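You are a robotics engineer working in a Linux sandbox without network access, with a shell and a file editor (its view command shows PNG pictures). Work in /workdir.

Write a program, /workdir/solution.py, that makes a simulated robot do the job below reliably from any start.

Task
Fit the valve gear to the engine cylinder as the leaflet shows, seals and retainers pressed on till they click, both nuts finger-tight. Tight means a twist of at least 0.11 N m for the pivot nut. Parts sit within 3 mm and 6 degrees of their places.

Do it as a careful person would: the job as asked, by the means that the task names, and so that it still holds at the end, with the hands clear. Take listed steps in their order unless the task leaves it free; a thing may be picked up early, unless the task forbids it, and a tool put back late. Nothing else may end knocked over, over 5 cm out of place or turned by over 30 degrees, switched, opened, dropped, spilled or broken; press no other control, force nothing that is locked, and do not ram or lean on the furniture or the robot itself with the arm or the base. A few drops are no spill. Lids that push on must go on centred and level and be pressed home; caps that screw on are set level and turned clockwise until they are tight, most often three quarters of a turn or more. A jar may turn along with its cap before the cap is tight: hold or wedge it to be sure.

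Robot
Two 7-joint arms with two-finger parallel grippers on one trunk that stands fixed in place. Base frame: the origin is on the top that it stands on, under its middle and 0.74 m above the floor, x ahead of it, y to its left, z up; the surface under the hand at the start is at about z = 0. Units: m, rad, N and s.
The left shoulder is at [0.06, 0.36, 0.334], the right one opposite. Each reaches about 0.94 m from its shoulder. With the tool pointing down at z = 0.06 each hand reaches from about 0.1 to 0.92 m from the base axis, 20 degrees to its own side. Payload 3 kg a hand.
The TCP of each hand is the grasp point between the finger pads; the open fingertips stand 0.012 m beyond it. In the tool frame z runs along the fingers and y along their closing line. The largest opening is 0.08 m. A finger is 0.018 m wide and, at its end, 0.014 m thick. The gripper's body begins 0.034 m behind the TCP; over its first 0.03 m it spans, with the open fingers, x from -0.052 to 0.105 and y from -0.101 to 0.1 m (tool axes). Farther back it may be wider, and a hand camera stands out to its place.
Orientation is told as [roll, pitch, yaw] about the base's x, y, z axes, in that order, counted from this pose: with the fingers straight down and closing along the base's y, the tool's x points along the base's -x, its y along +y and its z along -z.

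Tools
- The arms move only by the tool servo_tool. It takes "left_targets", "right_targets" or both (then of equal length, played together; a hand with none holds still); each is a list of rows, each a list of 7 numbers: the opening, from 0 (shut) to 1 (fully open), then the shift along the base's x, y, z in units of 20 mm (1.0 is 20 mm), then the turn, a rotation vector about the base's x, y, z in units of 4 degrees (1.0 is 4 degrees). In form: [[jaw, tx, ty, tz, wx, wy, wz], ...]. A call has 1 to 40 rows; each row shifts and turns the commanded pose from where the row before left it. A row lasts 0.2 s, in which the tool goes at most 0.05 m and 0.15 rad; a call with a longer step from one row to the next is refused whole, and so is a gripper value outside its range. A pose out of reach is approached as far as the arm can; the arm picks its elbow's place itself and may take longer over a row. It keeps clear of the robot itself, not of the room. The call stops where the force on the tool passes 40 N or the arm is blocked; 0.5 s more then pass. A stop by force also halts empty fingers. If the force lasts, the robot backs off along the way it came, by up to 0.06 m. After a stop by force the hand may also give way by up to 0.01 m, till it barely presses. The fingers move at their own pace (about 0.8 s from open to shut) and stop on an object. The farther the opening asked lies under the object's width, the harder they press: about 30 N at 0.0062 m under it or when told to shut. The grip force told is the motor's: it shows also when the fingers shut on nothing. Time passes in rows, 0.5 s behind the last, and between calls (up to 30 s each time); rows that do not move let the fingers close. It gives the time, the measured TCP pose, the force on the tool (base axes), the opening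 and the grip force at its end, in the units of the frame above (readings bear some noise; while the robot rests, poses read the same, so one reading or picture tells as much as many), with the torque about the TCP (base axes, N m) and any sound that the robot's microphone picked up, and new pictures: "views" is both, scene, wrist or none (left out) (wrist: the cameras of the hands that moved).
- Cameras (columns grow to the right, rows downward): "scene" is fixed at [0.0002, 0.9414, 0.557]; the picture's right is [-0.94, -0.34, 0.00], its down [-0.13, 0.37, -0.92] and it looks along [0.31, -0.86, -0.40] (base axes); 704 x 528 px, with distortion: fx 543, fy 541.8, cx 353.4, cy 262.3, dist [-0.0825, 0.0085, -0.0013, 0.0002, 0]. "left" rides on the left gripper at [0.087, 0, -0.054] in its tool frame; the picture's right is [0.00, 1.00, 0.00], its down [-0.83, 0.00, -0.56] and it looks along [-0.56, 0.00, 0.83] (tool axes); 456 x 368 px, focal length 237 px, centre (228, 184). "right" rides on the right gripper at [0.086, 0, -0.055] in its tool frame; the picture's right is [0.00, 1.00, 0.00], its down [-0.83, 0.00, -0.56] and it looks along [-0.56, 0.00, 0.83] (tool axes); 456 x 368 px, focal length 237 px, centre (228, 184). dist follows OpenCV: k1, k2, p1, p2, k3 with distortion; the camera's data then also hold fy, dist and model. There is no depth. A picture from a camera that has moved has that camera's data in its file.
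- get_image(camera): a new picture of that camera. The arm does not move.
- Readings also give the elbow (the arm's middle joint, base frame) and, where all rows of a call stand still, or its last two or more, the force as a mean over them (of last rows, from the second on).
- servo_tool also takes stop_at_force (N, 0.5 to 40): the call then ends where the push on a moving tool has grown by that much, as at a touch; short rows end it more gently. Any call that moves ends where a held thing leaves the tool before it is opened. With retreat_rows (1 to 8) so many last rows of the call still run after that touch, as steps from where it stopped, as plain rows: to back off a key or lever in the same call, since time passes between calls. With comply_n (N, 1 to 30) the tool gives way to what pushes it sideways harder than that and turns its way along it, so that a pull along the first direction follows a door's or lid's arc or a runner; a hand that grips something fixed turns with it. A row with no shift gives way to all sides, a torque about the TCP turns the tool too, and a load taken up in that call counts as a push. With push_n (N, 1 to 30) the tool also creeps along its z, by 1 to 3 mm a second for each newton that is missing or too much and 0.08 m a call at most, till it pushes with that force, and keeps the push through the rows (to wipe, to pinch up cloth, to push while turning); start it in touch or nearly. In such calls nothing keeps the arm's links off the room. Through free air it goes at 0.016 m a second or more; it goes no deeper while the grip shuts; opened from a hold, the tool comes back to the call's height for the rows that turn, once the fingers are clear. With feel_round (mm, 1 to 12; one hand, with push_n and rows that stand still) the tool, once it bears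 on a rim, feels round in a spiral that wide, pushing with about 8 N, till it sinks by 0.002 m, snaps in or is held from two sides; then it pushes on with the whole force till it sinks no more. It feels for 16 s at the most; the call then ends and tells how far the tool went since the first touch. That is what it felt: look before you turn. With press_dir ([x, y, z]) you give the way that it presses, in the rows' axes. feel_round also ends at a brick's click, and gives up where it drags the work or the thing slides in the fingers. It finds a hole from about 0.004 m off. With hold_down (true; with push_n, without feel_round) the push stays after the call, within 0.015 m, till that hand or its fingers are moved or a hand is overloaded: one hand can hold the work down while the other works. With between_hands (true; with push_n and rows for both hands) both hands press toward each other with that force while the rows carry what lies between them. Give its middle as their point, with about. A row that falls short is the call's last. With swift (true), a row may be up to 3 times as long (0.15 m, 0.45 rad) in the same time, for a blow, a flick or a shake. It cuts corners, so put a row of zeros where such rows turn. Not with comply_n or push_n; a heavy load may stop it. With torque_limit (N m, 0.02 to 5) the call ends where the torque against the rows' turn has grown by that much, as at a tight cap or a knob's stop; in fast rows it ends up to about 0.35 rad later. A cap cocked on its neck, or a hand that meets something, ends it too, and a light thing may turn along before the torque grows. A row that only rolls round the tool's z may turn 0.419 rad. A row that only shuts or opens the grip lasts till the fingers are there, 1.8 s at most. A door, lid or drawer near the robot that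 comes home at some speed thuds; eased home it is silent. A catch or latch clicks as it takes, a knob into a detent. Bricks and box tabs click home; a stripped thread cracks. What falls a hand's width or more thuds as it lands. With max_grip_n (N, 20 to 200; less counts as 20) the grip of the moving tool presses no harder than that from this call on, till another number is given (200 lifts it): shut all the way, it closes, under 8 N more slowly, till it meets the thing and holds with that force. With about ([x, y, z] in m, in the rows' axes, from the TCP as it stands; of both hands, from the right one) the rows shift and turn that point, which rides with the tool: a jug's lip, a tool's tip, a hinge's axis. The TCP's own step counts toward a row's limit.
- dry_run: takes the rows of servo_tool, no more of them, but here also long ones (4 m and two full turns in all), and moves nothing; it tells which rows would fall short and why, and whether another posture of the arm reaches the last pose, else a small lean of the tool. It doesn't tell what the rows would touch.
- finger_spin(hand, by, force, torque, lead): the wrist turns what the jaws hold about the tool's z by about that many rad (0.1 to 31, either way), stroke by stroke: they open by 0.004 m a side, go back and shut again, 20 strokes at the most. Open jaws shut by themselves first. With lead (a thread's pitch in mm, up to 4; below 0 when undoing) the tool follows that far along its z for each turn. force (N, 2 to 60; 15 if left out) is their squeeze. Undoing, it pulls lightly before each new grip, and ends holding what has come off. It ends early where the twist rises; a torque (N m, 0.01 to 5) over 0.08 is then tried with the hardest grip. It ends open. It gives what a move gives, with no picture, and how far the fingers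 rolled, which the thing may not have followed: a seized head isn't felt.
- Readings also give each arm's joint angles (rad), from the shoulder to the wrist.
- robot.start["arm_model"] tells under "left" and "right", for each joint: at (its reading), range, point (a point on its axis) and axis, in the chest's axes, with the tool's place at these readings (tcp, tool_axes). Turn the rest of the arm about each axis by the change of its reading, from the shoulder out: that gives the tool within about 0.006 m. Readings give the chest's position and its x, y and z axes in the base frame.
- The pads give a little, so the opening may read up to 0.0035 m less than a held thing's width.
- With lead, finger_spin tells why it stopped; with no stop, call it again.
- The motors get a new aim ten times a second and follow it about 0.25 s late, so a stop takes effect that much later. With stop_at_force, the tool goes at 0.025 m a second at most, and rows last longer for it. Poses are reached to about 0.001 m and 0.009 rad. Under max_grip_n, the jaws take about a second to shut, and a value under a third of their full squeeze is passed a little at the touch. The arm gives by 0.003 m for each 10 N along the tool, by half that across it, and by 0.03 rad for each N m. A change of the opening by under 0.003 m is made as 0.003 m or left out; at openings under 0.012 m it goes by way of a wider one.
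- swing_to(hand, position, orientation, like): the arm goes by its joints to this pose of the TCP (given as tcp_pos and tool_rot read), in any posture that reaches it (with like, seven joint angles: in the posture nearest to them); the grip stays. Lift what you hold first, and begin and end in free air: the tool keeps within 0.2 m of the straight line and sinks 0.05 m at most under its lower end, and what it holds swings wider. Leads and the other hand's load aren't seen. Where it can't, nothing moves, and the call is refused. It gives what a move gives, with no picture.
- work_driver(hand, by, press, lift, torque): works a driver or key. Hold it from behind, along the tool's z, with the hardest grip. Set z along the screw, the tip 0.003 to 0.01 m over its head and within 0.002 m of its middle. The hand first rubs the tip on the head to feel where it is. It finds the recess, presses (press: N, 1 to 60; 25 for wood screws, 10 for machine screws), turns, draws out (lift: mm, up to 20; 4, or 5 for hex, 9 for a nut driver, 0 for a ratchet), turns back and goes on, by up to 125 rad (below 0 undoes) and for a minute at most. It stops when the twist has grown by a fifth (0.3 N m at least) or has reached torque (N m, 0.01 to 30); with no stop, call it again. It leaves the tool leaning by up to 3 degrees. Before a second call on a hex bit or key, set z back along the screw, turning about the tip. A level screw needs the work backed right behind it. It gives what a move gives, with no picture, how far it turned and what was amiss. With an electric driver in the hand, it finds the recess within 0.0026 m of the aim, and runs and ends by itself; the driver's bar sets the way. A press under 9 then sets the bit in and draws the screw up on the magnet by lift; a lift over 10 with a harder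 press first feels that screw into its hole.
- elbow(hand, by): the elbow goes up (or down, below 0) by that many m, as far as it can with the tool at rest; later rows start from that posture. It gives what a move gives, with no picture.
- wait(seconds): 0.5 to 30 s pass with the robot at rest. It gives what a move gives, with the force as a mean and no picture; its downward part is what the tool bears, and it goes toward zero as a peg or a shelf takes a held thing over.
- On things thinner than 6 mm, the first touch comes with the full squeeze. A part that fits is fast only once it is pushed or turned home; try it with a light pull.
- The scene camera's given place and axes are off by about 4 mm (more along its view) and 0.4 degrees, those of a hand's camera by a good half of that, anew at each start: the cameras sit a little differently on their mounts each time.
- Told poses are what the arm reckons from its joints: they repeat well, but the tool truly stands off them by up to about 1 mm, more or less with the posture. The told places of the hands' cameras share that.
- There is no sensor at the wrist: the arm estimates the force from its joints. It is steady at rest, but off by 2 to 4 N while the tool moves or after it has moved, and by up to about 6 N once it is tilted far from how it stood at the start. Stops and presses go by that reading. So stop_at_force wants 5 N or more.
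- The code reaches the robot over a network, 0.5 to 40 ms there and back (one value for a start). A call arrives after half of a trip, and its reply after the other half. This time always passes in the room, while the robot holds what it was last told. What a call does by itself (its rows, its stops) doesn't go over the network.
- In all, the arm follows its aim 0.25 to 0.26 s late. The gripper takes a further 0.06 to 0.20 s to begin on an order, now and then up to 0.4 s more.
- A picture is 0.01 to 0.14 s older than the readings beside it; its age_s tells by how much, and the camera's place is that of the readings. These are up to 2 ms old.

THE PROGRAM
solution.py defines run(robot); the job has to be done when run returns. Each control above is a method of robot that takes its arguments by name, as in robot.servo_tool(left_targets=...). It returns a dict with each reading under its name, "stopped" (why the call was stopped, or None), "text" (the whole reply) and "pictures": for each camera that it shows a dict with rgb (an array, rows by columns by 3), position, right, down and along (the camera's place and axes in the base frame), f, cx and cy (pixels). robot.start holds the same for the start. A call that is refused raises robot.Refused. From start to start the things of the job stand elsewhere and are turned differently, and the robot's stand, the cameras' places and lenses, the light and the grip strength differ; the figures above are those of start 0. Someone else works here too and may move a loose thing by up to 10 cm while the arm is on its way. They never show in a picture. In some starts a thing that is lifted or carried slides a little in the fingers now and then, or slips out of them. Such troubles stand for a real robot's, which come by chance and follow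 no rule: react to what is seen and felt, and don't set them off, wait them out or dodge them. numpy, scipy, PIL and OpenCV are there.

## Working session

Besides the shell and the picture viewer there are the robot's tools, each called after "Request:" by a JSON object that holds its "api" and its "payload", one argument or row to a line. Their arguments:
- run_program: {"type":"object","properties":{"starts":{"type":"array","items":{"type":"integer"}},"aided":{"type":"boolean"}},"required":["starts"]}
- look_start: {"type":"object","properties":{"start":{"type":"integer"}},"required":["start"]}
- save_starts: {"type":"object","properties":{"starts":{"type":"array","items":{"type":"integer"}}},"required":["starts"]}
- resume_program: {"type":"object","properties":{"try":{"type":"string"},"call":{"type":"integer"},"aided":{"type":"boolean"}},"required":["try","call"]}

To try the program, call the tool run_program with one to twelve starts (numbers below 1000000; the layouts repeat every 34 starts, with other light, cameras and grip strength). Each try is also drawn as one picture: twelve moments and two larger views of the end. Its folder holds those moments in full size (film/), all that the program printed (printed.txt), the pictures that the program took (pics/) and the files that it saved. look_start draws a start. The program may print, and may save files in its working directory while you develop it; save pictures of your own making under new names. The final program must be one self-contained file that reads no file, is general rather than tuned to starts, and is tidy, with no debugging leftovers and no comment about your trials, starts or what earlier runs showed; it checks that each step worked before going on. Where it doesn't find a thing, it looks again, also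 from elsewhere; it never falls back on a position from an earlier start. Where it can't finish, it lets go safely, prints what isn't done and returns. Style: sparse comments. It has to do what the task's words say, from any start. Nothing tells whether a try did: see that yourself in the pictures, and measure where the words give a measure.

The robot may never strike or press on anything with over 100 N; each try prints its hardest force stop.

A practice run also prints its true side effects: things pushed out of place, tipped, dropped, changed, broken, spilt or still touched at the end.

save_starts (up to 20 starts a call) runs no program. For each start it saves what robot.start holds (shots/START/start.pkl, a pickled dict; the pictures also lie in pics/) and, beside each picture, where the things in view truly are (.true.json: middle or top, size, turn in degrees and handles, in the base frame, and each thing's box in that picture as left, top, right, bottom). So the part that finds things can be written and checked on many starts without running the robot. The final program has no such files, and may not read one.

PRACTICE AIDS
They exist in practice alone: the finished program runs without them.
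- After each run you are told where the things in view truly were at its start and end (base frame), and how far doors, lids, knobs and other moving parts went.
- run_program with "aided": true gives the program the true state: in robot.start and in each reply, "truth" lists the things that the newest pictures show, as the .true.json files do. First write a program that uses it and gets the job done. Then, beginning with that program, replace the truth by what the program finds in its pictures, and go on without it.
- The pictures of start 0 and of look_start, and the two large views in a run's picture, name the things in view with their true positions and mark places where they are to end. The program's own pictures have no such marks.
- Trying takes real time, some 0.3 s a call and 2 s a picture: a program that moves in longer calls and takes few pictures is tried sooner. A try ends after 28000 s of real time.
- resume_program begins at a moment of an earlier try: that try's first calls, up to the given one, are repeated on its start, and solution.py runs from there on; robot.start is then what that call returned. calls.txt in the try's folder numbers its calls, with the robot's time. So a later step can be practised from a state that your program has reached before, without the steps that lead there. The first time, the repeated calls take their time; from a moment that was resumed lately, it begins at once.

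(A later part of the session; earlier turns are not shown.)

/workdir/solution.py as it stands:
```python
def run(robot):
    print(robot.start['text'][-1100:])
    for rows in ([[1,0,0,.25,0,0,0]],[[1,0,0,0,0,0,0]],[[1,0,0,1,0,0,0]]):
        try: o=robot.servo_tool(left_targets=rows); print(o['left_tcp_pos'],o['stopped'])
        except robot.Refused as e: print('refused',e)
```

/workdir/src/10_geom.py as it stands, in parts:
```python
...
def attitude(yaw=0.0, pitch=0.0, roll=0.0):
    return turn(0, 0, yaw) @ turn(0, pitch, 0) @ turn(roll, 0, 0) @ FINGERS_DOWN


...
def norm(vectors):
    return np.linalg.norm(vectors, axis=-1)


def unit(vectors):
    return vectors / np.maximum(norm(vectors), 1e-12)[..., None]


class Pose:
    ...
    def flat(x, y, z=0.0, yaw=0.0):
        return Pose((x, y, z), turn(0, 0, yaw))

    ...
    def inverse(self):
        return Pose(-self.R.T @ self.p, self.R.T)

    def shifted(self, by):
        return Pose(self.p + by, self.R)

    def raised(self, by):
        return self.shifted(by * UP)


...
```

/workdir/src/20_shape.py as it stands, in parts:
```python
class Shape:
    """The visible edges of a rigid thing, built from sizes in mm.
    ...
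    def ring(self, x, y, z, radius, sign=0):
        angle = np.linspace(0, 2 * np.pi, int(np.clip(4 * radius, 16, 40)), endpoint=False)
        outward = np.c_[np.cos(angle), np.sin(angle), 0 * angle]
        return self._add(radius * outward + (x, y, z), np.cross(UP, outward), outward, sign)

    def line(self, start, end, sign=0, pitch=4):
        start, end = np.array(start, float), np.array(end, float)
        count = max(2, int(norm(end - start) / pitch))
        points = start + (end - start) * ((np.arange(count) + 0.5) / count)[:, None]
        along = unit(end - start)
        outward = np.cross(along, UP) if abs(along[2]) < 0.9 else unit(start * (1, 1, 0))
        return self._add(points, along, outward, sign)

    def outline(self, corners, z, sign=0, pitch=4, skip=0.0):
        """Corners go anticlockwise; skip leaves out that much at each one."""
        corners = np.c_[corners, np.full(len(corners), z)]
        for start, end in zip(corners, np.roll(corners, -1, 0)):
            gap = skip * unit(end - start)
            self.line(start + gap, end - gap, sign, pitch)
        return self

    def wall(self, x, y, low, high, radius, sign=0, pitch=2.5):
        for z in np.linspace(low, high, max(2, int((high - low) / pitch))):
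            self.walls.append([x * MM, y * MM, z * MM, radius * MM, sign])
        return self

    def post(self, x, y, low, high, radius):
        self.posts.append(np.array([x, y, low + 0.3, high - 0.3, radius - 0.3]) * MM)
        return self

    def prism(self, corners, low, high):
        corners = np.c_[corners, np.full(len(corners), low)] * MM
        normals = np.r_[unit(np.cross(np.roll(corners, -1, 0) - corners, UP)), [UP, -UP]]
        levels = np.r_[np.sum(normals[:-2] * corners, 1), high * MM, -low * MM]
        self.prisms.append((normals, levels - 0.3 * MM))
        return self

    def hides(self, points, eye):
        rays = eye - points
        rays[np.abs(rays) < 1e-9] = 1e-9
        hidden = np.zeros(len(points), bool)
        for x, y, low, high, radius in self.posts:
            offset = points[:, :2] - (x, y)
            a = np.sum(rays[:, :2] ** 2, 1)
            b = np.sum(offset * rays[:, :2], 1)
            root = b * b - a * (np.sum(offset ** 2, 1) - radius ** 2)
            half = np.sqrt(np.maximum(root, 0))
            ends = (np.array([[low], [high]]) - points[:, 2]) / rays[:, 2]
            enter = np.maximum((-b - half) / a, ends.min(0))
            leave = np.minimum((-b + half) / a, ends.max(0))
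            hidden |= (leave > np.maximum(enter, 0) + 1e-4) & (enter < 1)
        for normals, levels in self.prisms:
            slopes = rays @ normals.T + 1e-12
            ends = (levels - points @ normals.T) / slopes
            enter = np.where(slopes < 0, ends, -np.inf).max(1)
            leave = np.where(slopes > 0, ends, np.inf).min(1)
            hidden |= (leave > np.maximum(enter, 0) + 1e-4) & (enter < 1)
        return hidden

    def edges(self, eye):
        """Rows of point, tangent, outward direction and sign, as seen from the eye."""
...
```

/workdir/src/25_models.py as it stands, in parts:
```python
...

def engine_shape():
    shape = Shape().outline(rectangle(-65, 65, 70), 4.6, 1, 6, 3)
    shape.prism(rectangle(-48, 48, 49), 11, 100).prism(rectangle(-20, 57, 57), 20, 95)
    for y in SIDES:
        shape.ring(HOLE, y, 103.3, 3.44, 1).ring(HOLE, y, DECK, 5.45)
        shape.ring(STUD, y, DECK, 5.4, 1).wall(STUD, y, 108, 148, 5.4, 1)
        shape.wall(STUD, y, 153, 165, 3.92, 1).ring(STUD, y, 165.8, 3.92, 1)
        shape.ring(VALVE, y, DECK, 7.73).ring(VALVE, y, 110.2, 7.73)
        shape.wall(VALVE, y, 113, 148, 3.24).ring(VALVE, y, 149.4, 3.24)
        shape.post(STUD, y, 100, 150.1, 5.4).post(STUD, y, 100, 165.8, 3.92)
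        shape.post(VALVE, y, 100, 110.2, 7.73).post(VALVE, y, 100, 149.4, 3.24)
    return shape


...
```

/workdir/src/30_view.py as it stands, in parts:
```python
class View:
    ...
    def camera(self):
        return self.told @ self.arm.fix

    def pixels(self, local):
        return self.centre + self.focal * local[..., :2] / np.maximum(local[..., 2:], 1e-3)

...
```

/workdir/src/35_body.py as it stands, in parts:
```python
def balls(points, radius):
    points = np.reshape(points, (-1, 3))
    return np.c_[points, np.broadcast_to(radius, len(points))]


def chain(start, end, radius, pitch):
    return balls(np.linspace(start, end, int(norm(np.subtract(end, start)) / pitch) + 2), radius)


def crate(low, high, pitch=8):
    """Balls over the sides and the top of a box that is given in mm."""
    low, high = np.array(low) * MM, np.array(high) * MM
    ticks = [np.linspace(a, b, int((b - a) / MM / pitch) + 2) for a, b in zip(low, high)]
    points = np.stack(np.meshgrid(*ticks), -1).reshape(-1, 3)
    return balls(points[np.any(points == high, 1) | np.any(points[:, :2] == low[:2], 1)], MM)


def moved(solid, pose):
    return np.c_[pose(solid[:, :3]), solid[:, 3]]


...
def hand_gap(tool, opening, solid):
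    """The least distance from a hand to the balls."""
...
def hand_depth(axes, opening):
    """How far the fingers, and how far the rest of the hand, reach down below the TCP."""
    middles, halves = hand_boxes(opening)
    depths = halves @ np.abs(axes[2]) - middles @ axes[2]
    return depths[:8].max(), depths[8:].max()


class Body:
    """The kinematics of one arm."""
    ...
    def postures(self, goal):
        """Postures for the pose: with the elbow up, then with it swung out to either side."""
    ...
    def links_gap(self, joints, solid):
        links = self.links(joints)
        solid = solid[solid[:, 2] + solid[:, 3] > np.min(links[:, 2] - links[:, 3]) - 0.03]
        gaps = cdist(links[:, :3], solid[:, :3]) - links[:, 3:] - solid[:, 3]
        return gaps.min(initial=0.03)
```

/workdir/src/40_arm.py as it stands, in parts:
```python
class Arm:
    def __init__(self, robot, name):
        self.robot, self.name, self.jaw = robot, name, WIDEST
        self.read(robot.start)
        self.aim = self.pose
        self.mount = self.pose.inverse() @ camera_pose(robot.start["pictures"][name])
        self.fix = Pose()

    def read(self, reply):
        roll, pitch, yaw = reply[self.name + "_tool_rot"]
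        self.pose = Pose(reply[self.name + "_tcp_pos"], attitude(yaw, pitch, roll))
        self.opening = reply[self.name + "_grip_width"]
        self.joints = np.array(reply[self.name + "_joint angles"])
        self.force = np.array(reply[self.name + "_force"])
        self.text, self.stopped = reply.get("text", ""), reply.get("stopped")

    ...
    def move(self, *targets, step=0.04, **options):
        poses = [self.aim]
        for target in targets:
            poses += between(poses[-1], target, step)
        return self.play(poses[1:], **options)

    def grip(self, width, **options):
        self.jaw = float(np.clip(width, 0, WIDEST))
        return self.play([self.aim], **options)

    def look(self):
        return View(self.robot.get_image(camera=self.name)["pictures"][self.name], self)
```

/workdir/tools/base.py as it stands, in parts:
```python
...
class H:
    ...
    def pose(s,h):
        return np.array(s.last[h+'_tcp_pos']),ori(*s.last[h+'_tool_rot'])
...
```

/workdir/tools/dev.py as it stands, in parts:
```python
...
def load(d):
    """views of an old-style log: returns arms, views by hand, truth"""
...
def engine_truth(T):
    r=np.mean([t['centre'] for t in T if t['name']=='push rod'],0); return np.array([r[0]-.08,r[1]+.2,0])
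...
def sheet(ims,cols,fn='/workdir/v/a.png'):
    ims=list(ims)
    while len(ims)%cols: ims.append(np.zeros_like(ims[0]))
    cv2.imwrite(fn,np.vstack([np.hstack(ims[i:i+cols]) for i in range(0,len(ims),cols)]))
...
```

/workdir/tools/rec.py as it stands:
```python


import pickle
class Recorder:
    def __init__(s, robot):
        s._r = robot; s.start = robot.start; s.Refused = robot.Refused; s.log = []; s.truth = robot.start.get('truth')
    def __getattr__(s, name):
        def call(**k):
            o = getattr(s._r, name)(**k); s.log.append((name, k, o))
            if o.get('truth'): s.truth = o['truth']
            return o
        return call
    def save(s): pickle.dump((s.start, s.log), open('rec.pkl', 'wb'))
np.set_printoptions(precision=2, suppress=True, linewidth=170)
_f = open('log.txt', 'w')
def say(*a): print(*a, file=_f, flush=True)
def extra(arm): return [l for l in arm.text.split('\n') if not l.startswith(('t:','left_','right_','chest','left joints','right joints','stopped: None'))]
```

View /workdir/v/a.png

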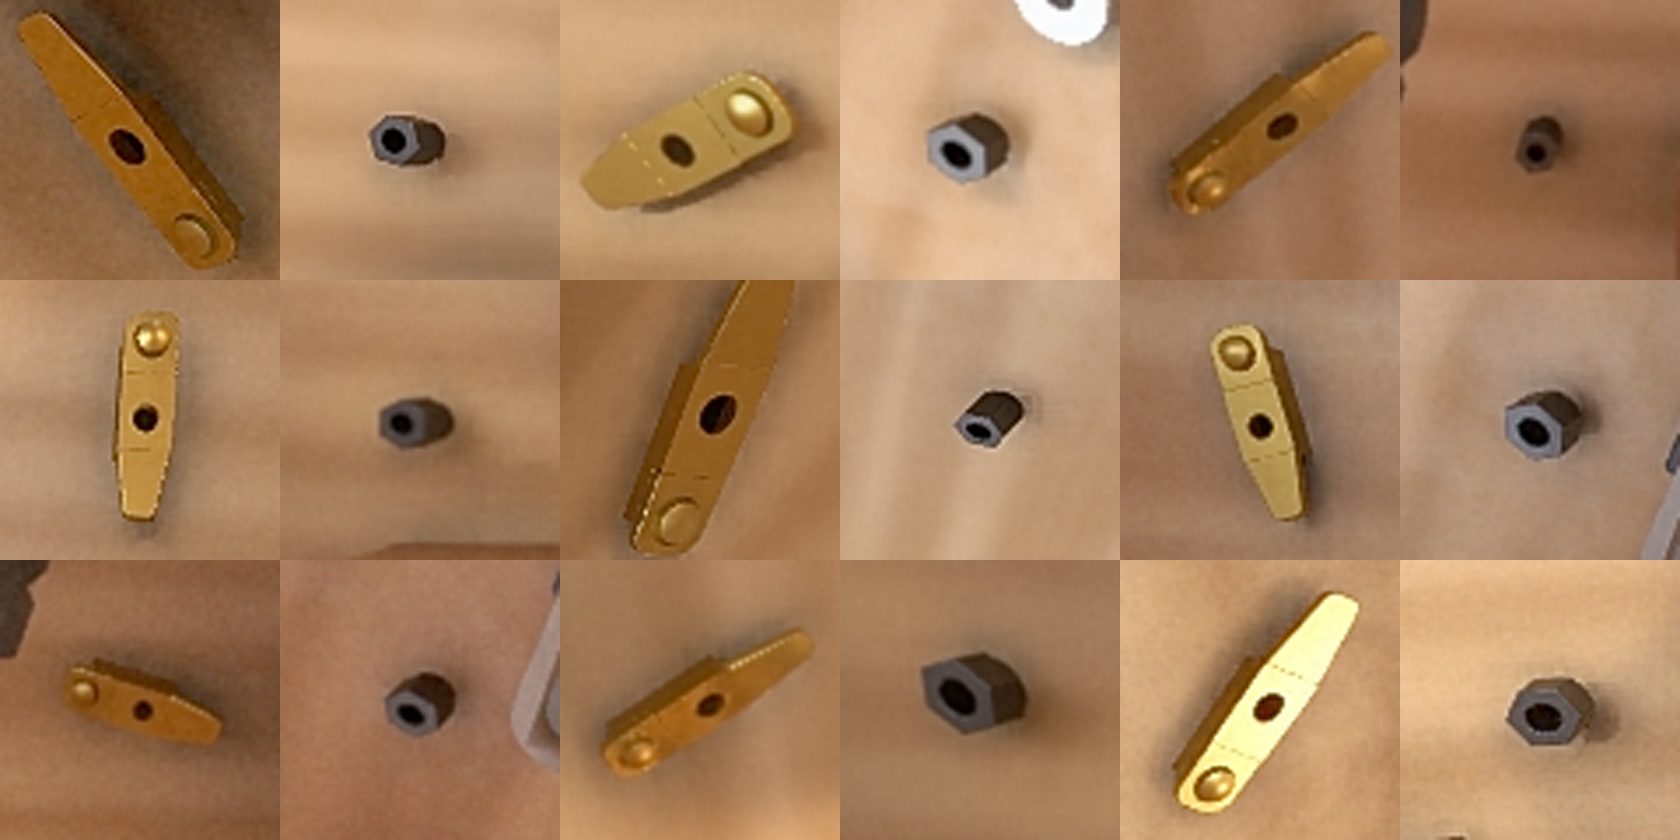

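```bash
cd /workdir && cat > src/37_parts.py <<'E'


class Kind:
    """A sort of part, with its foot at the origin. Sizes are given in mm.

    It is gripped with the TCP at hold above its foot, and goes on the post at seat: its foot meets
    the post at the height entry and ends at the height rest. It looks the same after a turn by
    period (0: after any turn), and can be fitted with the hand leaning by any of leans.
    """

    def __init__(self, name, shape, solid, size, hold, seat, entry, rest, period=0.0, leans=(0.0,)):
        self.name, self.shape, self.solid, self.period, self.leans = name, shape, solid, period, leans
        self.width, self.height = np.array(size) * MM
        self.hold, self.seat, self.entry, self.rest = np.array([hold, seat, entry, rest]) * MM

    def place(self, side, height=None):
        return Pose((self.seat, side * MM, self.rest if height is None else height))


def column(radius, height):
    return chain((0, 0, radius * MM / 2), (0, 0, (height - 0.7 * radius) * MM), radius * MM, 0.004)


def seal_shape():
    shape = Shape().ring(0, 0, 11, 6.4).ring(0, 0, 11, 3.3).ring(0, 0, 6.5, 6.4).ring(0, 0, 0, 7.5)
    return shape.wall(0, 0, 1, 5.5, 7.5).wall(0, 0, 7.5, 10, 6.4).post(0, 0, 0, 6.5, 7.5).post(0, 0, 0, 11, 6.4)


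def spring_shape():
    shape = Shape().ring(0, 0, 31.5, 12).ring(0, 0, 1.5, 12, 1).wall(0, 0, 3, 30, 11.8, 1)
    return shape.post(0, 0, 0, 31.5, 12)


def retainer_shape():
    shape = Shape().ring(0, 0, 9, 12.5).ring(0, 0, 9, 3.5, 1).ring(0, 0, 3.5, 12.5)
    return shape.wall(0, 0, 4.5, 8, 12.5).post(0, 0, 3.5, 9, 12.5)


def rod_shape():
    shape = Shape().wall(0, 0, 2, 127, 3, pitch=4).ring(0, 0, 129, 3).ring(0, 0, 0, 3)
    return shape.post(0, 0, 0, 129, 3)


def rocker_shape():
    half = [(33, 5), (11, 9), (-28, 9), (-31.5, 7.5), (-33, 4)]
    top = half + [(x, -y) for x, y in half[::-1]]
    shape = Shape().outline(top, 12, pitch=2.5).ring(0, 0, 12, 4.6, 1).ring(-25, 0, 12, 6)
    return shape.prism(top, 8, 12)


def nut_shape():
    corners = [(9.2 * np.cos(angle), 9.2 * np.sin(angle)) for angle in np.radians(range(0, 360, 60))]
    shape = Shape().outline(corners, 16, pitch=2).outline(corners, 0, 1, 2).ring(0, 0, 16, 4, 1)
    for corner in corners:
        shape.line((*corner, 0), (*corner, 16), pitch=3)
    return shape.prism(corners, 0, 16)


ANY_LEAN = (0.0, 0.25, -0.3, 0.5)
SEAL = Kind("seal", seal_shape(), column(7.5, 11), (15, 11), 14, VALVE, 151, 111)
SPRING = Kind("spring", spring_shape(), column(12.5, 33), (24, 33), 32, VALVE, 151, DECK)
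RETAINER = Kind("retainer", retainer_shape(), crate((-9, -9, 0), (9, 9, 6), 4) + (0, 0, 0, 0.003),
                (25, 9), 14, VALVE, 151, 134)
ROD = Kind("push rod", rod_shape(), column(3, 129), (6, 129), 122, HOLE, DECK, 20, leans=ANY_LEAN)
ROCKER = Kind("rocker arm", rocker_shape(), crate((-32, -8, 0), (32, 8, 13), 5), (18, 15), 15, STUD,
              167, 148, 2 * np.pi)
NUT = Kind("nut", nut_shape(), column(9, 16), (16, 16), 21, STUD, 167, 160, np.pi / 3)
KINDS = SEAL, SPRING, RETAINER, ROD, ROCKER, NUT

ENGINE_SOLID = np.vstack(
    [crate((-65, -70, 0), (65, 70, 11)), crate((-48, -49, 11), (48, 49, 110)),
     crate((-20, -57, 20), (58, 57, 97))]
    + [chain((x * MM, y * MM, 0.105), (x * MM, y * MM, top * MM), radius * MM, 0.004)
       for y in SIDES for x, top, radius in ((STUD, 148, 5.4), (STUD, 163, 4), (VALVE, 148, 3.3))])
HOLDER_SOLID = crate((-29, -45, 0), (29, 45, 41))
# The leaflet's frame stands at the middle of its foot line, with x toward its back.
LEAFLET_SOLID = np.vstack([chain((0.577 * z, -0.215, z), (0.577 * z, 0.215, z), 0.004, 0.012)
                           for z in np.linspace(0, 0.265, 26)]
                          + [chain((0, y, 0), (0.17, y, z), 0.004, 0.012)
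                             for y in (-0.2, 0.2) for z in np.linspace(0, 0.25, 12)])
TRUNK_SOLID = np.r_[chain((0, 0, 0), (0, 0, 0.7), 0.045, 0.02), crate((-80, -55, 0), (50, 55, 30), 12)]


class Thing:
    def __init__(self, kind, pose, merit=1.0):
        self.kind, self.pose, self.merit = kind, pose, merit

    @property
    def solid(self):
        return moved(self.kind.solid, self.pose)

    @property
    def middle(self):
        return self.pose((0, 0, self.kind.height / 2))
E
cat > /tmp/t.py <<'E'
exec(open('/workdir/tools/dev.py').read())
import cv2
ims=[]
arms,V,T=load('/workdir/runs/009_start0'); E=engine_truth(T)
st=pickle.load(open('/workdir/shots/0/start.pkl','rb'))
B=Body(st,'left',Pose(st['left_tcp_pos'],attitude()))
for v in (V['left'][0],V['left'][3],V['right'][0],V['right'][1]):
    im=cv2.resize(v.rgb[...,::-1].astype(np.uint8),None,fx=1.8,fy=1.8)
    lf=[t for t in T if t['name']=='leaflet'][0]; yaw=np.radians(lf['yaw']+90)
    L=Pose.flat(*lf['centre'][:2],0,yaw)@Pose((-.094,0,0))
    for s in (TRUNK_SOLID,B.stand,B.stand*(1,-1,1,1),moved(LEAFLET_SOLID,L)[::3],moved(HOLDER_SOLID,Pose(E+(.08,-.2,0)))):
        loc=v.camera.inverse()(s[:,:3])
        for l,p,r in zip(loc,v.pixels(loc),s[:,3]):
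            if l[2]>.1+r: cv2.circle(im,tuple(np.int32(p*1.8)),max(1,int(r/l[2]*237*1.8)),(0,255,0),1 if r>.01 else -1)
    ims.append(im)
sheet(ims,2)
E
python3 /tmp/t.py
```

```text
(no output)
```

View /workdir/v/a.png

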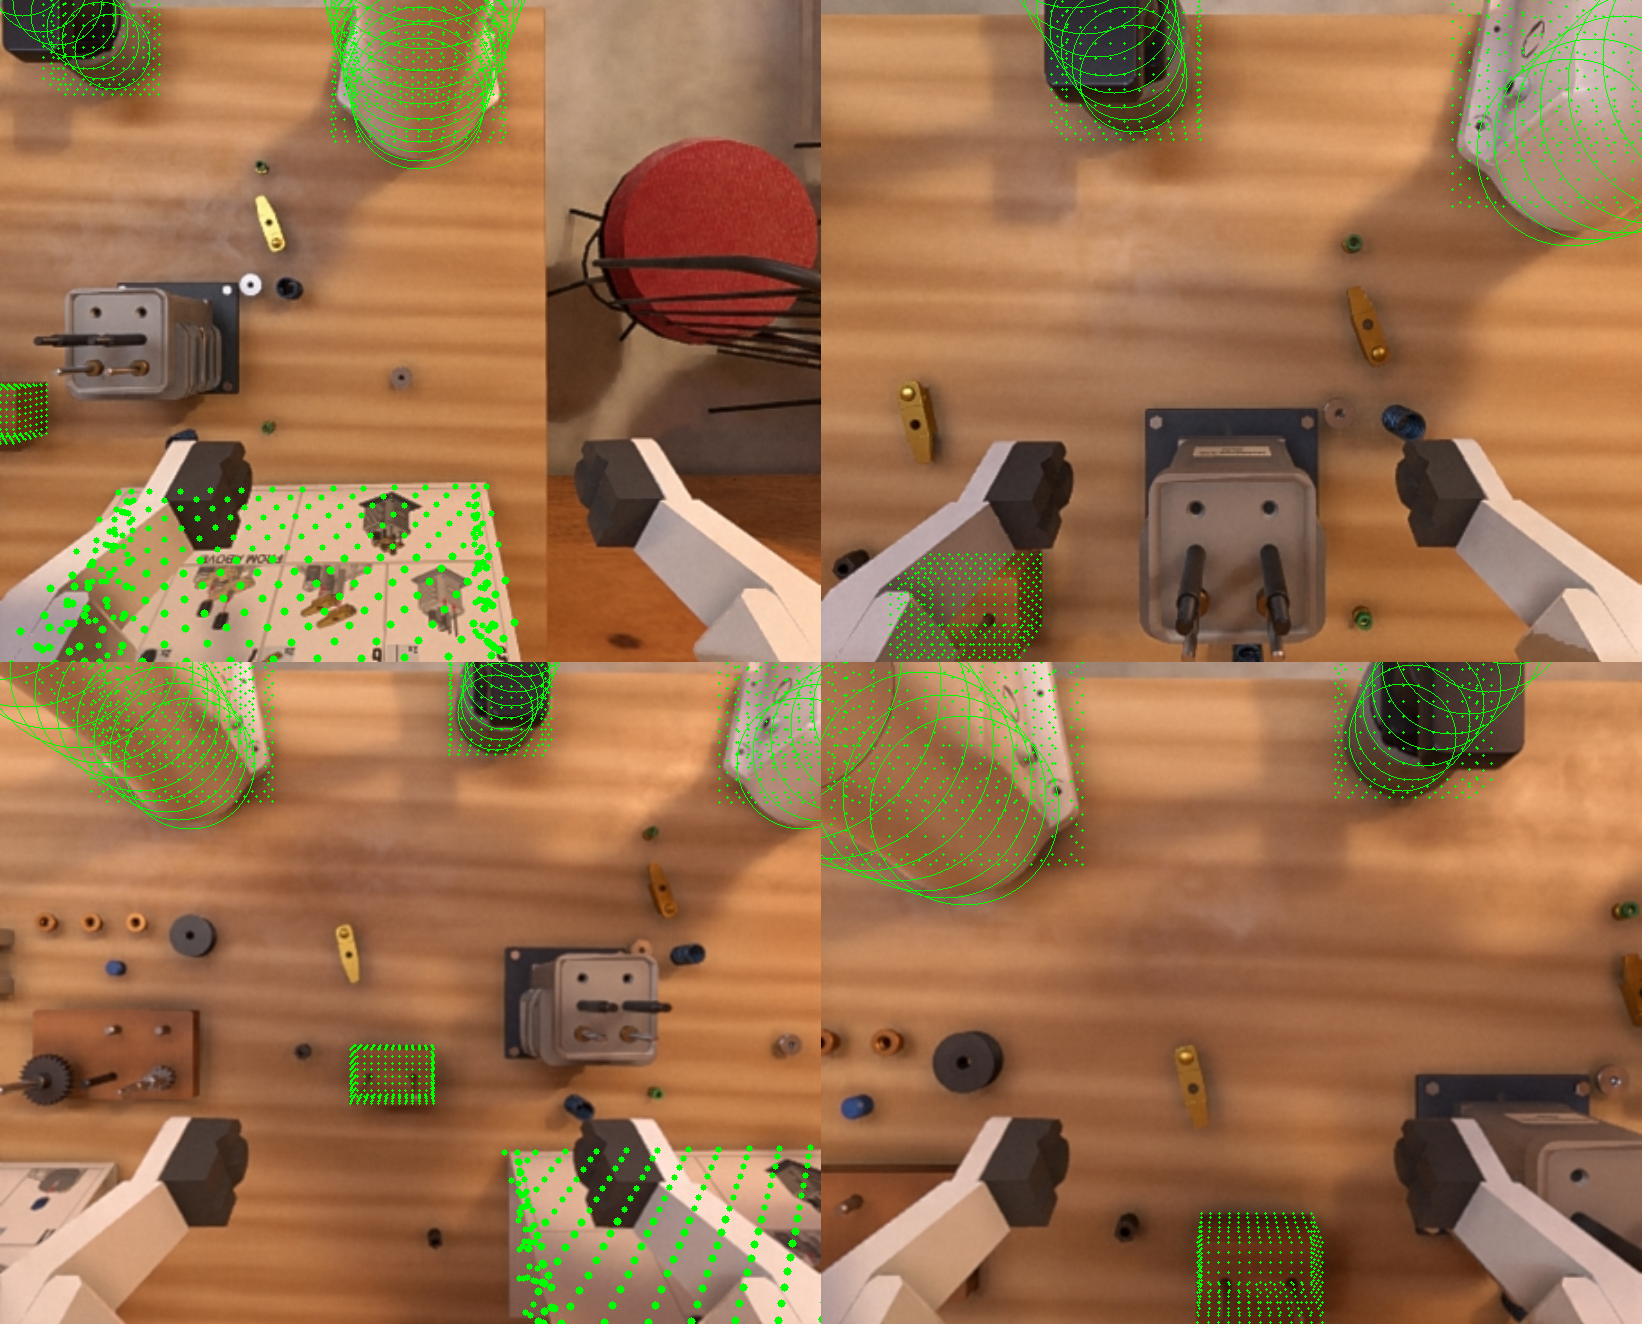

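```bash
cd /workdir && python3 - <<'E'
p='src/25_models.py'; s=open(p).read()
s=s.replace("def engine_shape():","def engine_shape(fitted=()):")
s=s.replace("    return shape\n\n\nENGINE","    for kind, side in fitted:\n        shape.shade(kind.shape, kind.place(side).p)\n    return shape\n\n\nENGINE")
open(p,'w').write(s)
p='src/20_shape.py'; s=open(p).read()
s=s.replace("    def hides(self",'''    def shade(self, other, offset):
        """Lets another shape, standing at the offset, hide this one's edges."""
        x, y, z = offset
        self.posts += [post + (x, y, z, z, 2 * MM) for post in other.posts]
        self.prisms += [(normals, levels + normals @ offset + 2 * MM) for normals, levels in other.prisms]

    def hides(self''')
open(p,'w').write(s)
p='src/40_arm.py'; s=open(p).read()
s=s.replace("        self.fix = Pose()\n","""        self.fix, self.engine, self.load = Pose(), None, None
        self.body = Body(robot.start, name, self.pose)
        self.home = Pose((0.27, 0.76 * np.sign(self.body.shoulder[1]), 0.42), attitude())
        self.home_joints = next(self.body.postures(self.home))
""")
s=s.replace("    def grip(self",'''    def swing(self, pose, joints):
        angles = Rotation.from_matrix(pose.R @ FINGERS_DOWN).as_euler("xyz")
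        self.read(self.robot.swing_to(hand=self.name, position=pose.p.tolist(),
                                      orientation=angles.tolist(), like=joints.tolist()))
        self.aim = pose if norm(self.pose.p - pose.p) < 0.005 else self.pose
        return not self.stopped

    def settle(self, pose):
        """Comes down on the pose, anew till the arm sticks close enough to it."""
        aim = pose
        self.move(aim, step=0.005)
        for _ in range(5):
            miss = (pose.p - self.pose.p) * (1, 1, 0)
            if norm(miss) < 0.00035:
                break
            aim = aim.shifted(0.5 * miss)
            self.move(aim.raised(0.004), aim, step=0.002)

    def grip(self''')
open(p,'w').write(s)
E
cat > src/50_plan.py <<'E'


TRAVEL_HEIGHT = 0.28
LEANS = (0.0, 0.25, -0.3, 0.5, -0.5, 0.75)


class Bench:
    """What is known of the things round the robot."""

    def __init__(self):
        self.engine = self.holder = self.leaflet = None
        self.loose, self.fitted = [], []

    def solid(self, but=None):
        pieces = [TRUNK_SOLID] + [thing.solid for thing in self.loose if thing is not but]
        pieces += [moved(kind.solid, self.engine @ kind.place(side)) for kind, side in self.fitted]
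        pieces += [moved(solid, pose) for solid, pose in (
            (ENGINE_SOLID, self.engine), (HOLDER_SOLID, self.holder), (LEAFLET_SOLID, self.leaflet))
            if pose is not None]
        return np.vstack(pieces)


class Grasp:
    """A way to take a thing: held is the thing in the tool's frame once the fingers are shut."""

    def __init__(self, tool, held, width, cost, direct):
        self.tool, self.held, self.width, self.cost, self.direct = tool, held, width, cost, direct
        self.opening = min(width + 0.014, WIDEST)
        self.arm = self.joints = None


def upright_grasps(thing):
    kind, (x, y, foot) = thing.kind, thing.pose.p
    if kind is ROCKER:
        ways = [(yaw + skew, yaw, along, kind.width + 0.04 * abs(skew), 3 * abs(skew) + 40 * abs(along))
                for yaw in (0, np.pi) for skew in (0, 0.2, -0.2, 0.4, -0.4) for along in (0, -0.02, 0.015)]
        ways += [(yaw, yaw, 0, 0.066, 1.5) for yaw in (np.pi / 2, -np.pi / 2)]
    else:
        ways = [(yaw, 0, 0, kind.width, 0) for yaw in np.arange(0, 6.28, kind.period or np.pi / 12)]
        if kind is NUT:
            ways += [(yaw + skew, 0, 0, 0.0185, 0.5) for yaw, *_ in ways for skew in (-0.35, 0.35)]
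    for (yaw, aligned, along, width, cost), lean in itertools.product(ways, LEANS):
        axes = attitude(thing.pose.yaw + yaw, lean)
        fingers, rest = hand_depth(axes, width)
        height = max(kind.hold - 0.012 + fingers, rest + 0.006 - foot)
        tool = Pose(thing.pose((along, 0, height)), axes)
        held = Pose((along, 0, height), attitude(aligned, lean)).inverse()
        yield Grasp(tool, held, width, cost + 2 * abs(lean), lean in kind.leans and cost < 0.55)


def descent(tool, top):
    """Poses down the vertical from the height top, denser toward the tool's pose."""
    lifts = [lift for lift in (0.2, 0.15, 0.1, 0.06, 0.03, 0.012, 0.0) if tool.p[2] + lift < top - 0.02]
    return [tool.raised(lift) for lift in [top - tool.p[2]] + lifts]


def travel_height(kind):
    return TRAVEL_HEIGHT + (0.05 if kind is ROD else 0.0)


class Planner:
    def __init__(self, bench, arms):
        self.bench, self.arms = bench, arms

    def other(self, arm):
        return self.arms[1 - self.arms.index(arm)]

    def obstacles(self, arm, but=None):
        other = self.other(arm)
        return np.r_[self.bench.solid(but), other.body.solid(other.home_joints)]

    def route(self, arm, poses, opening, solid, margin=0.003):
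        """The posture to start from and the cost of going through the poses."""
        near_hand = np.r_[solid, arm.body.stand]
        gap = np.inf
        for pose in poses[::-1]:
            gap = min(gap, hand_gap(pose, opening, near_hand))
            if gap < margin:
                return None, np.inf
        joints, strain = arm.body.route(poses, solid)
        return joints, strain + 100 * max(0, margin + 0.009 - gap)

    def fitting(self, arm, kind, side, held):
        """The best turn of a held part on its post, with the posture above it and the cost."""
        solid, options = self.obstacles(arm), []
        for yaw in (0.0,) if kind is ROCKER else (0.0, np.pi):
            tool = self.bench.engine @ kind.place(side) @ Pose.flat(0, 0, 0, yaw) @ held.inverse()
            path = descent(tool, travel_height(kind))
            joints, cost = arm.body.route(path, solid)
            if abs(tool.R[2, 0]) > 0.1 and hand_gap(tool, kind.width + 0.005, solid) < 0:
                cost = np.inf
            options.append((yaw, joints, cost + 0.6 * (tool.R[0, 0] > 0)))
        return min(options, key=lambda option: option[2])

    def grasp(self, thing, side, busy):
        """The cheapest grasp of the thing by either arm, or None."""
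        kind, top = thing.kind, travel_height(thing.kind)
        solid = self.bench.solid(thing)
        grasps = []
        for grasp in upright_grasps(thing):
            gap = hand_gap(grasp.tool, grasp.opening, solid)
            if gap > 0.003:
                grasps.append((grasp.cost + 100 * max(0, 0.012 - gap) + 2 * (not grasp.direct), grasp))
        grasps.sort(key=lambda option: option[0] + 0.1 * option[1].tool.R[0, 0])
        best, least, fittings = None, np.inf, {}
        for arm in sorted(self.arms, key=lambda arm: arm is not busy):
            solid = self.obstacles(arm, thing)
            for bound, grasp in grasps:
                if bound + 0.3 > least:
                    break
                key = arm.name, *grasp.held.R.round(2).flat
                if grasp.direct and key not in fittings:
                    fittings[key] = self.fitting(arm, kind, side, grasp.held)[2]
                direct = grasp.direct and fittings[key] < 2
                cost = grasp.cost + (fittings[key] if direct else 2.5) + 0.2 * (arm is not busy)
                if cost + 0.1 > least:
                    continue
                joints, strain = self.route(arm, descent(grasp.tool, top), grasp.opening, solid)
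                if cost + strain < least:
                    best, least = Grasp(grasp.tool, grasp.held, grasp.width, cost + strain, direct), cost + strain
                    best.arm, best.joints = arm, joints
        return best
E
cat > /tmp/t.py <<'E'
exec(open('/workdir/tools/dev.py').read())
import time
for n in range(34):
    rb=FakeRobot(n); arms=[Arm(rb,h) for h in('left','right')]
    T=[t for f in glob.glob(f'/workdir/shots/{n}/**/*.true.json',recursive=True) for t in (lambda j:j if isinstance(j,list) else j.get('things',j))(json.load(open(f)))]
    b=truth_bench(T)
    if b is None: print(n,'no rods'); continue
    P=Planner(b,arms); s=''; t0=time.time()
    for th in b.loose:
        g=P.grasp(th,21,arms[0])
        if g is None: s+=f' !!{th.kind.name}{(th.pose.p-b.engine.p)[:2]*1000}'
        elif g.cost>1.2: s+=f' {th.kind.name[:4]}{np.int32((th.pose.p-b.engine.p)[:2]*1000)}{g.arm.name[0]}{"D" if g.direct else "S"} {g.cost:.1f}/{np.arcsin(g.tool.R[2,0]):.2f}'
    print(n,len(b.loose),'%.1fs'%(time.time()-t0),s)
E
cat > tools/aid.py <<'E'


NAMES={"valve stem seal":SEAL,"valve spring":SPRING,"spring retainer":RETAINER,"push rod":ROD,"rocker arm":ROCKER,"pivot nut":NUT}
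def truth_thing(t):
    k=NAMES[t['name']]; yaw=np.radians(t['yaw']+(90 if k is ROCKER else 0))
    return Thing(k,Pose.flat(*t['centre'][:2],.006 if k is ROD else 0,yaw))
def truth_bench(T):
    T=list({(t['name'],*t['centre']):t for t in T}.values())
    rods=[t['centre'] for t in T if t['name']=='push rod']
    if len(rods)<2: return None
    b=Bench(); r=np.mean(rods,0)
    b.engine=Pose((r[0]-.08,r[1]+.2,0)); b.holder=Pose((r[0],r[1],0))
    for t in T:
        if t['name'] in NAMES: b.loose.append(truth_thing(t))
        if t['name']=='leaflet' and abs(t['centre'][1]-b.engine.p[1])<.45: b.leaflet=Pose.flat(*t['centre'][:2],0,np.radians(t['yaw']+90))@Pose((-.094,0,0))
    return b
E
cat >> tools/dev.py <<'E'
exec(open('/workdir/tools/aid.py').read())
class FakeRobot:
    def __init__(s,n): s.start=pickle.load(open(f'/workdir/shots/{n}/start.pkl','rb')) if isinstance(n,int) else n
E
python3 /tmp/t.py
```

```text
0 11 5.5s  spri[118  10]lS 3.5/0.50 reta[-60  86]rS 5.2/-0.50
1 12 7.0s  rock[ 143 -129]rS 4.5/0.25 spri[-209  151]rS 4.6/-0.50 reta[-102  248]rS 3.7/-0.50
2 12 4.8s  seal[  5 112]rS 3.8/-0.30 reta[-192  145]rS 3.7/-0.30
3 9 5.8s  rock[-112  106]rS 3.9/0.00 seal[-95 294]rS 3.7/-0.50
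4 11 3.8s  push[  80 -176]lD 1.3/0.25 rock[ -15 -157]lD 2.8/0.00 push[  80 -224]lD 1.3/0.25 !!retainer[-104.  -22.] !!nut[-114.  -78.]
5 10 6.4s  rock[136  88]lS 3.9/0.25 seal[-67 315]rS 3.3/-0.30
6 12 3.8s  !!rocker arm[109.  37.] spri[   5 -103]rS 3.8/-0.30 nut[-270 -185]lS 4.0/0.75 seal[ 70 107]lS 3.2/-0.30
7 12 5.5s  spri[-27 -93]rS 4.0/-0.50 rock[ 121 -115]lS 3.7/0.50 nut[113  19]lS 4.2/0.50
8 12 4.8s  spri[-215  -41]lD 1.3/0.00 !!rocker arm[  75. -117.] rock[  38 -313]lS 4.0/0.25 seal[ -35 -103]rS 3.8/-0.30 reta[-138  319]lS 5.3/0.75
9 12 5.2s  !!retainer[119. -18.] nut[ 189 -182]rS 4.2/-0.30
10 12 4.7s  !!retainer[108. -12.]
11 11 4.2s  spri[151  -7]lS 3.5/0.25 rock[ -76 -138]lS 3.8/-0.30 spri[-82  25]rS 4.2/0.75 !!nut[102. -42.]
12 10 4.5s  rock[-150   61]rS 3.2/0.25
13 12 5.5s  rock[-154 -260]lS 4.0/0.00 nut[-99 -54]rS 3.4/-0.30
14 11 6.7s  spri[-220   43]rS 3.7/0.50 seal[ 22 112]rS 3.4/-0.30
15 11 7.1s  rock[ -53 -114]rS 4.4/0.00 spri[-100   22]rS 3.4/-0.30 !!seal[110. -68.]
16 12 7.4s  spri[ 32 108]lS 3.5/-0.30 rock[100 129]lS 3.3/0.25 spri[-95 113]lS 4.9/0.75 reta[-35 145]lS 4.0/-0.30 !!seal[-105.  -15.] !!retainer[109.  12.]
17 11 5.4s  spri[-39 265]rS 3.8/0.50 reta[-36 110]rS 3.5/-0.30 !!retainer[94. 23.]
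18 10 7.2s  spri[-166   62]rS 3.2/0.25 !!seal[139.  62.] nut[-178 -259]lS 3.1/-0.30
19 12 6.6s  !!rocker arm[  59. -110.] !!seal[-194.  184.] reta[-173   37]rS 3.2/0.25 nut[-101  -31]rS 4.0/-0.30
20 10 6.8s  rock[117   9]lS 5.9/0.50 spri[-24 360]rS 3.3/-0.30 reta[-92 287]rS 4.1/0.50
21 12 5.5s  rock[127  20]lS 4.7/0.50 spri[-110  188]rS 3.7/-0.50 !!seal[  65. -109.]
22 12 4.8s 
23 11 3.9s  rock[-196  -89]rS 5.7/-0.30 !!seal[138. -84.] nut[115  26]lS 4.1/0.50 !!retainer[-105.  212.]
24 11 3.5s  !!retainer[98. 58.]
25 11 5.2s  push[  80 -176]lD 1.3/0.25 !!rocker arm[-113.   71.] push[  80 -224]lD 1.3/0.25 reta[-83 -93]rS 3.5/0.00 !!nut[-172.  100.] seal[-97 189]lD 1.8/0.00 nut[  14 -119]rS 3.4/0.00
26 11 7.2s  spri[-61 308]lS 3.8/0.50 !!rocker arm[ 101. -128.] !!seal[-94.  38.] !!retainer[103.  15.]
27 11 4.1s  rock[121 -98]rS 4.1/0.25 !!retainer[-132.  274.]
28 12 7.1s  rock[ -10 -161]lD 1.5/0.00 !!nut[100.  24.] reta[-57 260]rS 3.2/0.25
29 10 6.4s  seal[-30 121]rS 4.2/-0.30 reta[135  43]lS 4.0/0.25
30 12 3.6s  rock[-169    9]lS 4.8/0.00 rock[ 222 -143]rD 1.7/0.00
31 12 6.9s  rock[-68 114]rS 4.6/-0.30 spri[-190   64]rS 3.2/0.25 rock[-226  -51]lD 1.5/0.00 seal[-208  110]rS 3.7/-0.30 !!retainer[-198.  180.] !!nut[  70. -119.]
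32 10 4.2s  spri[-178   61]rS 3.3/-0.30 rock[ 207 -203]lS 4.2/0.25 reta[139  20]lS 3.9/0.25
33 12 6.1s  !!rocker arm[123.  30.] seal[-63 112]rS 3.3/0.25 nut[ 259 -123]rS 4.4/-0.50 reta[-141  237]rS 4.5/-0.50 nut[-101   13]rS 4.2/0.75
```

```bash
cd /workdir && cat >> tools/dev.py <<'E'
def shot_truth(n): return [t for f in glob.glob(f'/workdir/shots/{n}/**/*.true.json',recursive=True) for t in (lambda j:j if isinstance(j,list) else j.get('things',j))(json.load(open(f)))]
E
cat > /tmp/t.py <<'E'
exec(open('/workdir/tools/dev.py').read())
H=[(4,-104,-22),(4,-114,-78),(6,109,37),(8,75,-117),(9,119,-18),(10,108,-12),(11,102,-42),(15,110,-68),(16,-105,-15),(16,109,12),(17,94,23),(18,139,62),(19,59,-110),(19,-194,184),(21,65,-109),(23,138,-84),(23,-105,212),(24,98,58),(25,-113,71),(25,-172,100),(26,101,-128),(26,-94,38),(26,103,15),(27,-132,274),(28,100,24),(31,-198,180),(31,70,-119),(33,123,30)]
for n,x,y in H:
    rb=FakeRobot(n); arms=[Arm(rb,h) for h in('left','right')]; b=truth_bench(shot_truth(n)); P=Planner(b,arms)
    th=min(b.loose,key=lambda t:norm((t.pose.p-b.engine.p)[:2]*1000-(x,y)))
    sol=b.solid(th); big=np.r_[sol,arms[0].body.stand,arms[1].body.stand]
    G=sorted(((hand_gap(g.tool,g.opening,big),i,g) for i,g in enumerate(upright_grasps(th))),key=lambda a:-a[0])
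    g=G[0][2]; nok=sum(a[0]>.003 for a in G)
    why={}
    for gap,_,g2 in G[:nok][:30]:
        for a in arms:
            path=descent(g2.tool,.28); ob=P.obstacles(a,th)
            if a.body.route(path[-1:],balls((9,9,9),0))[0] is None: w='ik'
            elif a.body.route(path,balls((9,9,9),0))[0] is None: w='ikpath'
            elif a.body.route(path,sol)[0] is None: w='links'
            elif a.body.route(path,ob)[0] is None: w='otherarm'
            else: w='handpath'
            why[a.name[0]+w]=why.get(a.name[0]+w,0)+1
    near=sorted((norm(t.pose.p-th.pose.p),t.kind.name) for t in b.loose if t is not th)[0]
    print(n,th.kind.name[:6],x,y,'yaw %d'%np.degrees(th.pose.yaw),'leaf %d'%(b.leaflet.inverse()(th.pose.p)[0]*1000) if b.leaflet else '','nb %d %s'%(near[0]*1000,near[1][:4]),'gap %.1f'%(G[0][0]*1000),'n',nok,why)
E
python3 /tmp/t.py
```

```text
4 retain -104 -22 yaw 43 leaf -299 nb 56 nut gap -2.0 n 0 {}
4 nut -114 -78 yaw 136 leaf -311 nb 56 reta gap 18.3 n 6 {'lhandpath': 1, 'rhandpath': 3, 'lik': 5, 'rlinks': 3}
6 rocker 109 37 yaw 128 leaf -67 nb 81 seal gap -4.4 n 0 {}
8 rocker 75 -117 yaw 63 leaf -85 nb 59 push gap 2.7 n 0 {}
9 retain 119 -18 yaw 96 leaf -68 nb 162 push gap 2.4 n 0 {}
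10 retain 108 -12 yaw -5 leaf -87 nb 94 reta gap -1.5 n 0 {}
11 nut 102 -42 yaw -152 leaf -91 nb 60 spri gap 2.7 n 0 {}
15 seal 110 -68 yaw -77 leaf -54 nb 112 push gap 1.9 n 0 {}
16 seal -105 -15 yaw 25 leaf -302 nb 129 spri gap 8.6 n 5 {'likpath': 5, 'rlinks': 5}
16 retain 109 12 yaw 40 leaf -87 nb 118 rock gap -0.6 n 0 {}
17 retain 94 23 yaw 15 leaf -102 nb 104 spri gap 9.5 n 3 {'llinks': 3, 'rlinks': 3}
18 seal 139 62 yaw -99 leaf -41 nb 127 spri gap 2.9 n 0 {}
19 rocker 59 -110 yaw 156 leaf -139 nb 69 push gap 2.1 n 0 {}
19 seal -194 184 yaw 31 leaf -377 nb 147 reta gap 21.8 n 17 {'lik': 13, 'rotherarm': 3, 'rhandpath': 8, 'likpath': 2, 'lhandpath': 2, 'rlinks': 6}
21 seal 65 -109 yaw -61 leaf -131 nb 68 push gap 0.4 n 0 {}
23 seal 138 -84 yaw -137 leaf -51 nb 42 spri gap 1.8 n 0 {}
23 retain -105 212 yaw 105 leaf -295 nb 173 rock gap 33.2 n 30 {'likpath': 5, 'rhandpath': 12, 'lik': 19, 'rotherarm': 7, 'rlinks': 11, 'lhandpath': 6}
24 retain 98 58 yaw 27 leaf -96 nb 115 spri gap 4.1 n 1 {'llinks': 1, 'rlinks': 1}
25 rocker -113 71 yaw -143 leaf -313 nb 65 nut gap 13.2 n 13 {'lik': 8, 'rik': 10, 'rlinks': 2, 'likpath': 5, 'rikpath': 1}
25 nut -172 100 yaw 108 leaf -372 nb 65 rock gap 21.3 n 27 {'lik': 16, 'rik': 27, 'lhandpath': 4, 'likpath': 7}
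26 rocker 101 -128 yaw 21 leaf -78 nb 52 push gap -0.3 n 0 {}
26 seal -94 38 yaw -147 leaf -275 nb 171 rock gap 10.0 n 10 {'likpath': 9, 'rlinks': 10, 'lik': 1}
26 retain 103 15 yaw 136 leaf -78 nb 87 spri gap -3.5 n 0 {}
27 retain -132 274 yaw -58 leaf -317 nb 146 seal gap 40.0 n 31 {'likpath': 6, 'rotherarm': 9, 'rik': 6, 'lik': 17, 'rlinks': 11, 'llinks': 1, 'lhandpath': 6, 'rhandpath': 4}
28 nut 100 24 yaw 168 leaf -72 nb 106 spri gap -1.4 n 0 {}
31 retain -198 180 yaw -149 leaf -310 nb 69 seal gap 14.6 n 10 {'lik': 7, 'rhandpath': 8, 'likpath': 1, 'rotherarm': 1, 'lhandpath': 2, 'rlinks': 1}
31 nut 70 -119 yaw -7 leaf -104 nb 58 push gap 1.3 n 0 {}
33 rocker 123 30 yaw 58 leaf -60 nb 170 reta gap -0.8 n 0 {}
```

```bash
cd /workdir && cat > /tmp/body.py <<'E'
def aim_camera(arm, eye, target, down):
    along=unit(np.array(target)-eye); right=unit(np.cross(down,along)); down=np.cross(along,right)
    return Pose(eye,np.c_[right,down,along])@arm.mount.inverse()
def run(robot):
    robot=Recorder(robot); L=Arm(robot,'left'); R=Arm(robot,'right')
    try:
        def go(a,p):
            q,c=a.body.route([p],balls((9,9,9),0)); a.swing(p,q); say(a.name,q,a.joints,(a.pose.p-p.p)*1000,extra(a),a.text[:9])
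        go(R,R.home)
        S=np.array([.40,.16,.36])
        go(L,Pose(S,attitude(0)))
        go(R,aim_camera(R,S+[0,-.27,.075],S+[0,0,.075],UP))
        for yaw in(0,np.pi/2,np.pi,-np.pi/2):
            go(L,Pose(S,attitude(yaw))); R.look(); robot.get_image(camera='scene')
        L.grip(.02); R.look()
        go(L,Pose(S+[0,0,.075],attitude(0,0,-1.3))); R.look()
        go(L,L.home)
        for eye in([.3,.12,.25],[.1,.05,.25],[.42,.3,.3]):
            go(R,aim_camera(R,np.array(eye),[.06,.36,.15],UP)); R.look()
    finally: robot.save()
E
cat src/*.py tools/rec.py /tmp/body.py > solution.py; python3 - <<'E'
exec(open('/workdir/tools/dev.py').read())
exec(open('/tmp/body.py').read())
rb=FakeRobot(0); L=Arm(rb,'left'); R=Arm(rb,'right'); b=truth_bench(shot_truth(0))
S=np.array([.40,.16,.36]); W=aim_camera(R,S+[0,-.27,.075],S+[0,0,.075],UP); qr=R.body.route([W],b.solid())[0]; print(W.p,qr)
for p in [Pose(S,attitude(y)) for y in(0,np.pi/2,np.pi,-np.pi/2)]+[Pose(S+[0,0,.075],attitude(0,0,-1.3))]:
    q=L.body.route([p],b.solid())[0]; print(q,hand_gap(W,.08,L.body.solid(q)),R.body.links_gap(qr,L.body.solid(q)))
for eye in([.3,.12,.25],[.1,.05,.25],[.42,.3,.3]):
    W=aim_camera(R,np.array(eye),[.06,.36,.15],UP); ob=np.r_[b.solid(),L.body.solid(L.home_joints)]; print(W.p,R.body.route([W],ob),hand_gap(W,.08,ob))
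E
```

```text
[ 0.4  -0.02  0.47] [ 0.99 -0.55 -0.31  2.47  0.9   0.73 -1.46]
[ 0.48 -0.49  0.05  2.49  0.03  1.14  0.51] 0.04 0.03
[-0.37 -0.71  0.77  2.47  0.49  1.27  1.67] 0.04 0.03
[ 0.58 -0.5  -0.05  2.49 -0.02  1.14 -2.59] 0.04 0.03
[ 0.51 -0.49  0.02  2.49  0.01  1.14 -1.05] 0.04 0.03
[ 0.61 -0.7  -0.46  2.7   1.17  1.1  -0.39] 0.04 0.03
[0.23 0.19 0.26] (array([ 1.16,  0.11, -0.01,  2.21,  0.96,  0.81, -1.89]), np.float64(0.0025013735980610463)) 0.04
[0.09 0.15 0.26] (array([ 2.61, -0.21, -1.29,  2.64, -0.88, -0.08,  0.46]), np.float64(0.4253833025782986)) -0.012191542425416355
[0.32 0.32 0.3 ] (array([ 0.97,  0.76,  0.15,  1.07,  0.45,  1.53, -1.96]), np.float64(0.03017813068781496)) 0.04
```

```bash
cd /workdir && sed -i 's/\[.1,.05,.25\]/[.17,.0,.25]/' /tmp/body.py && cat src/*.py tools/rec.py /tmp/body.py > solution.py
```

```text
(no output)
```

Request:
{"api": "run_program", "payload": {
  "starts": [0],
  "aided": true
}}

```text
start 0: the program ran to its end; ended at 36 s after 26 calls; force stops 0; side effects: none; picture: runs/013_start0/film.png
truly, at the start (base frame, m): valve spring middle [0.284, 0.213, 0.017], turned -29.0 degrees; push rod middle [0.42, -0.096, 0.071], turned -90.0 degrees; rocker arm middle [0.209, 0.189, 0.007], turned 110.0 degrees; valve spring middle [0.458, 0.091, 0.017], turned 137.0 degrees; push rod middle [0.42, -0.144, 0.071], turned -90.0 degrees; rocker arm middle [0.285, -0.171, 0.007], turned -77.0 degrees; spring retainer middle [0.387, 0.339, 0.005], turned 29.0 degrees; pivot nut middle [0.397, -0.223, 0.008], turned 70.0 degrees; valve stem seal middle [0.444, 0.185, 0.006], turned 10.0 degrees; spring retainer middle [0.279, 0.166, 0.005], turned 3.0 degrees; pivot nut middle [0.61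, -0.07, 0.008], turned 98.0 degrees; leaflet middle [0.607, 0.227, 0.133], turned -89.0 degrees
truly, at the end (base frame, m): valve spring middle [0.284, 0.213, 0.017], turned -29.0 degrees; push rod middle [0.42, -0.096, 0.071], turned -90.0 degrees; rocker arm middle [0.209, 0.189, 0.007], turned 110.0 degrees; valve spring middle [0.458, 0.091, 0.017], turned 137.0 degrees; push rod middle [0.42, -0.144, 0.071], turned -90.0 degrees; rocker arm middle [0.285, -0.171, 0.007], turned -77.0 degrees; valve stem seal middle [0.142, 0.178, 0.006], turned 137.0 degrees; spring retainer middle [0.387, 0.339, 0.005], turned 29.0 degrees; pivot nut middle [0.397, -0.223, 0.008], turned 70.0 degrees; valve stem seal middle [0.444, 0.185, 0.006], turned 10.0 degrees; spring retainer middle [0.279, 0.166, 0.005], turned 3.0 degrees; leaflet middle [0.607, 0.227, 0.133], turned -89.0 degrees
```

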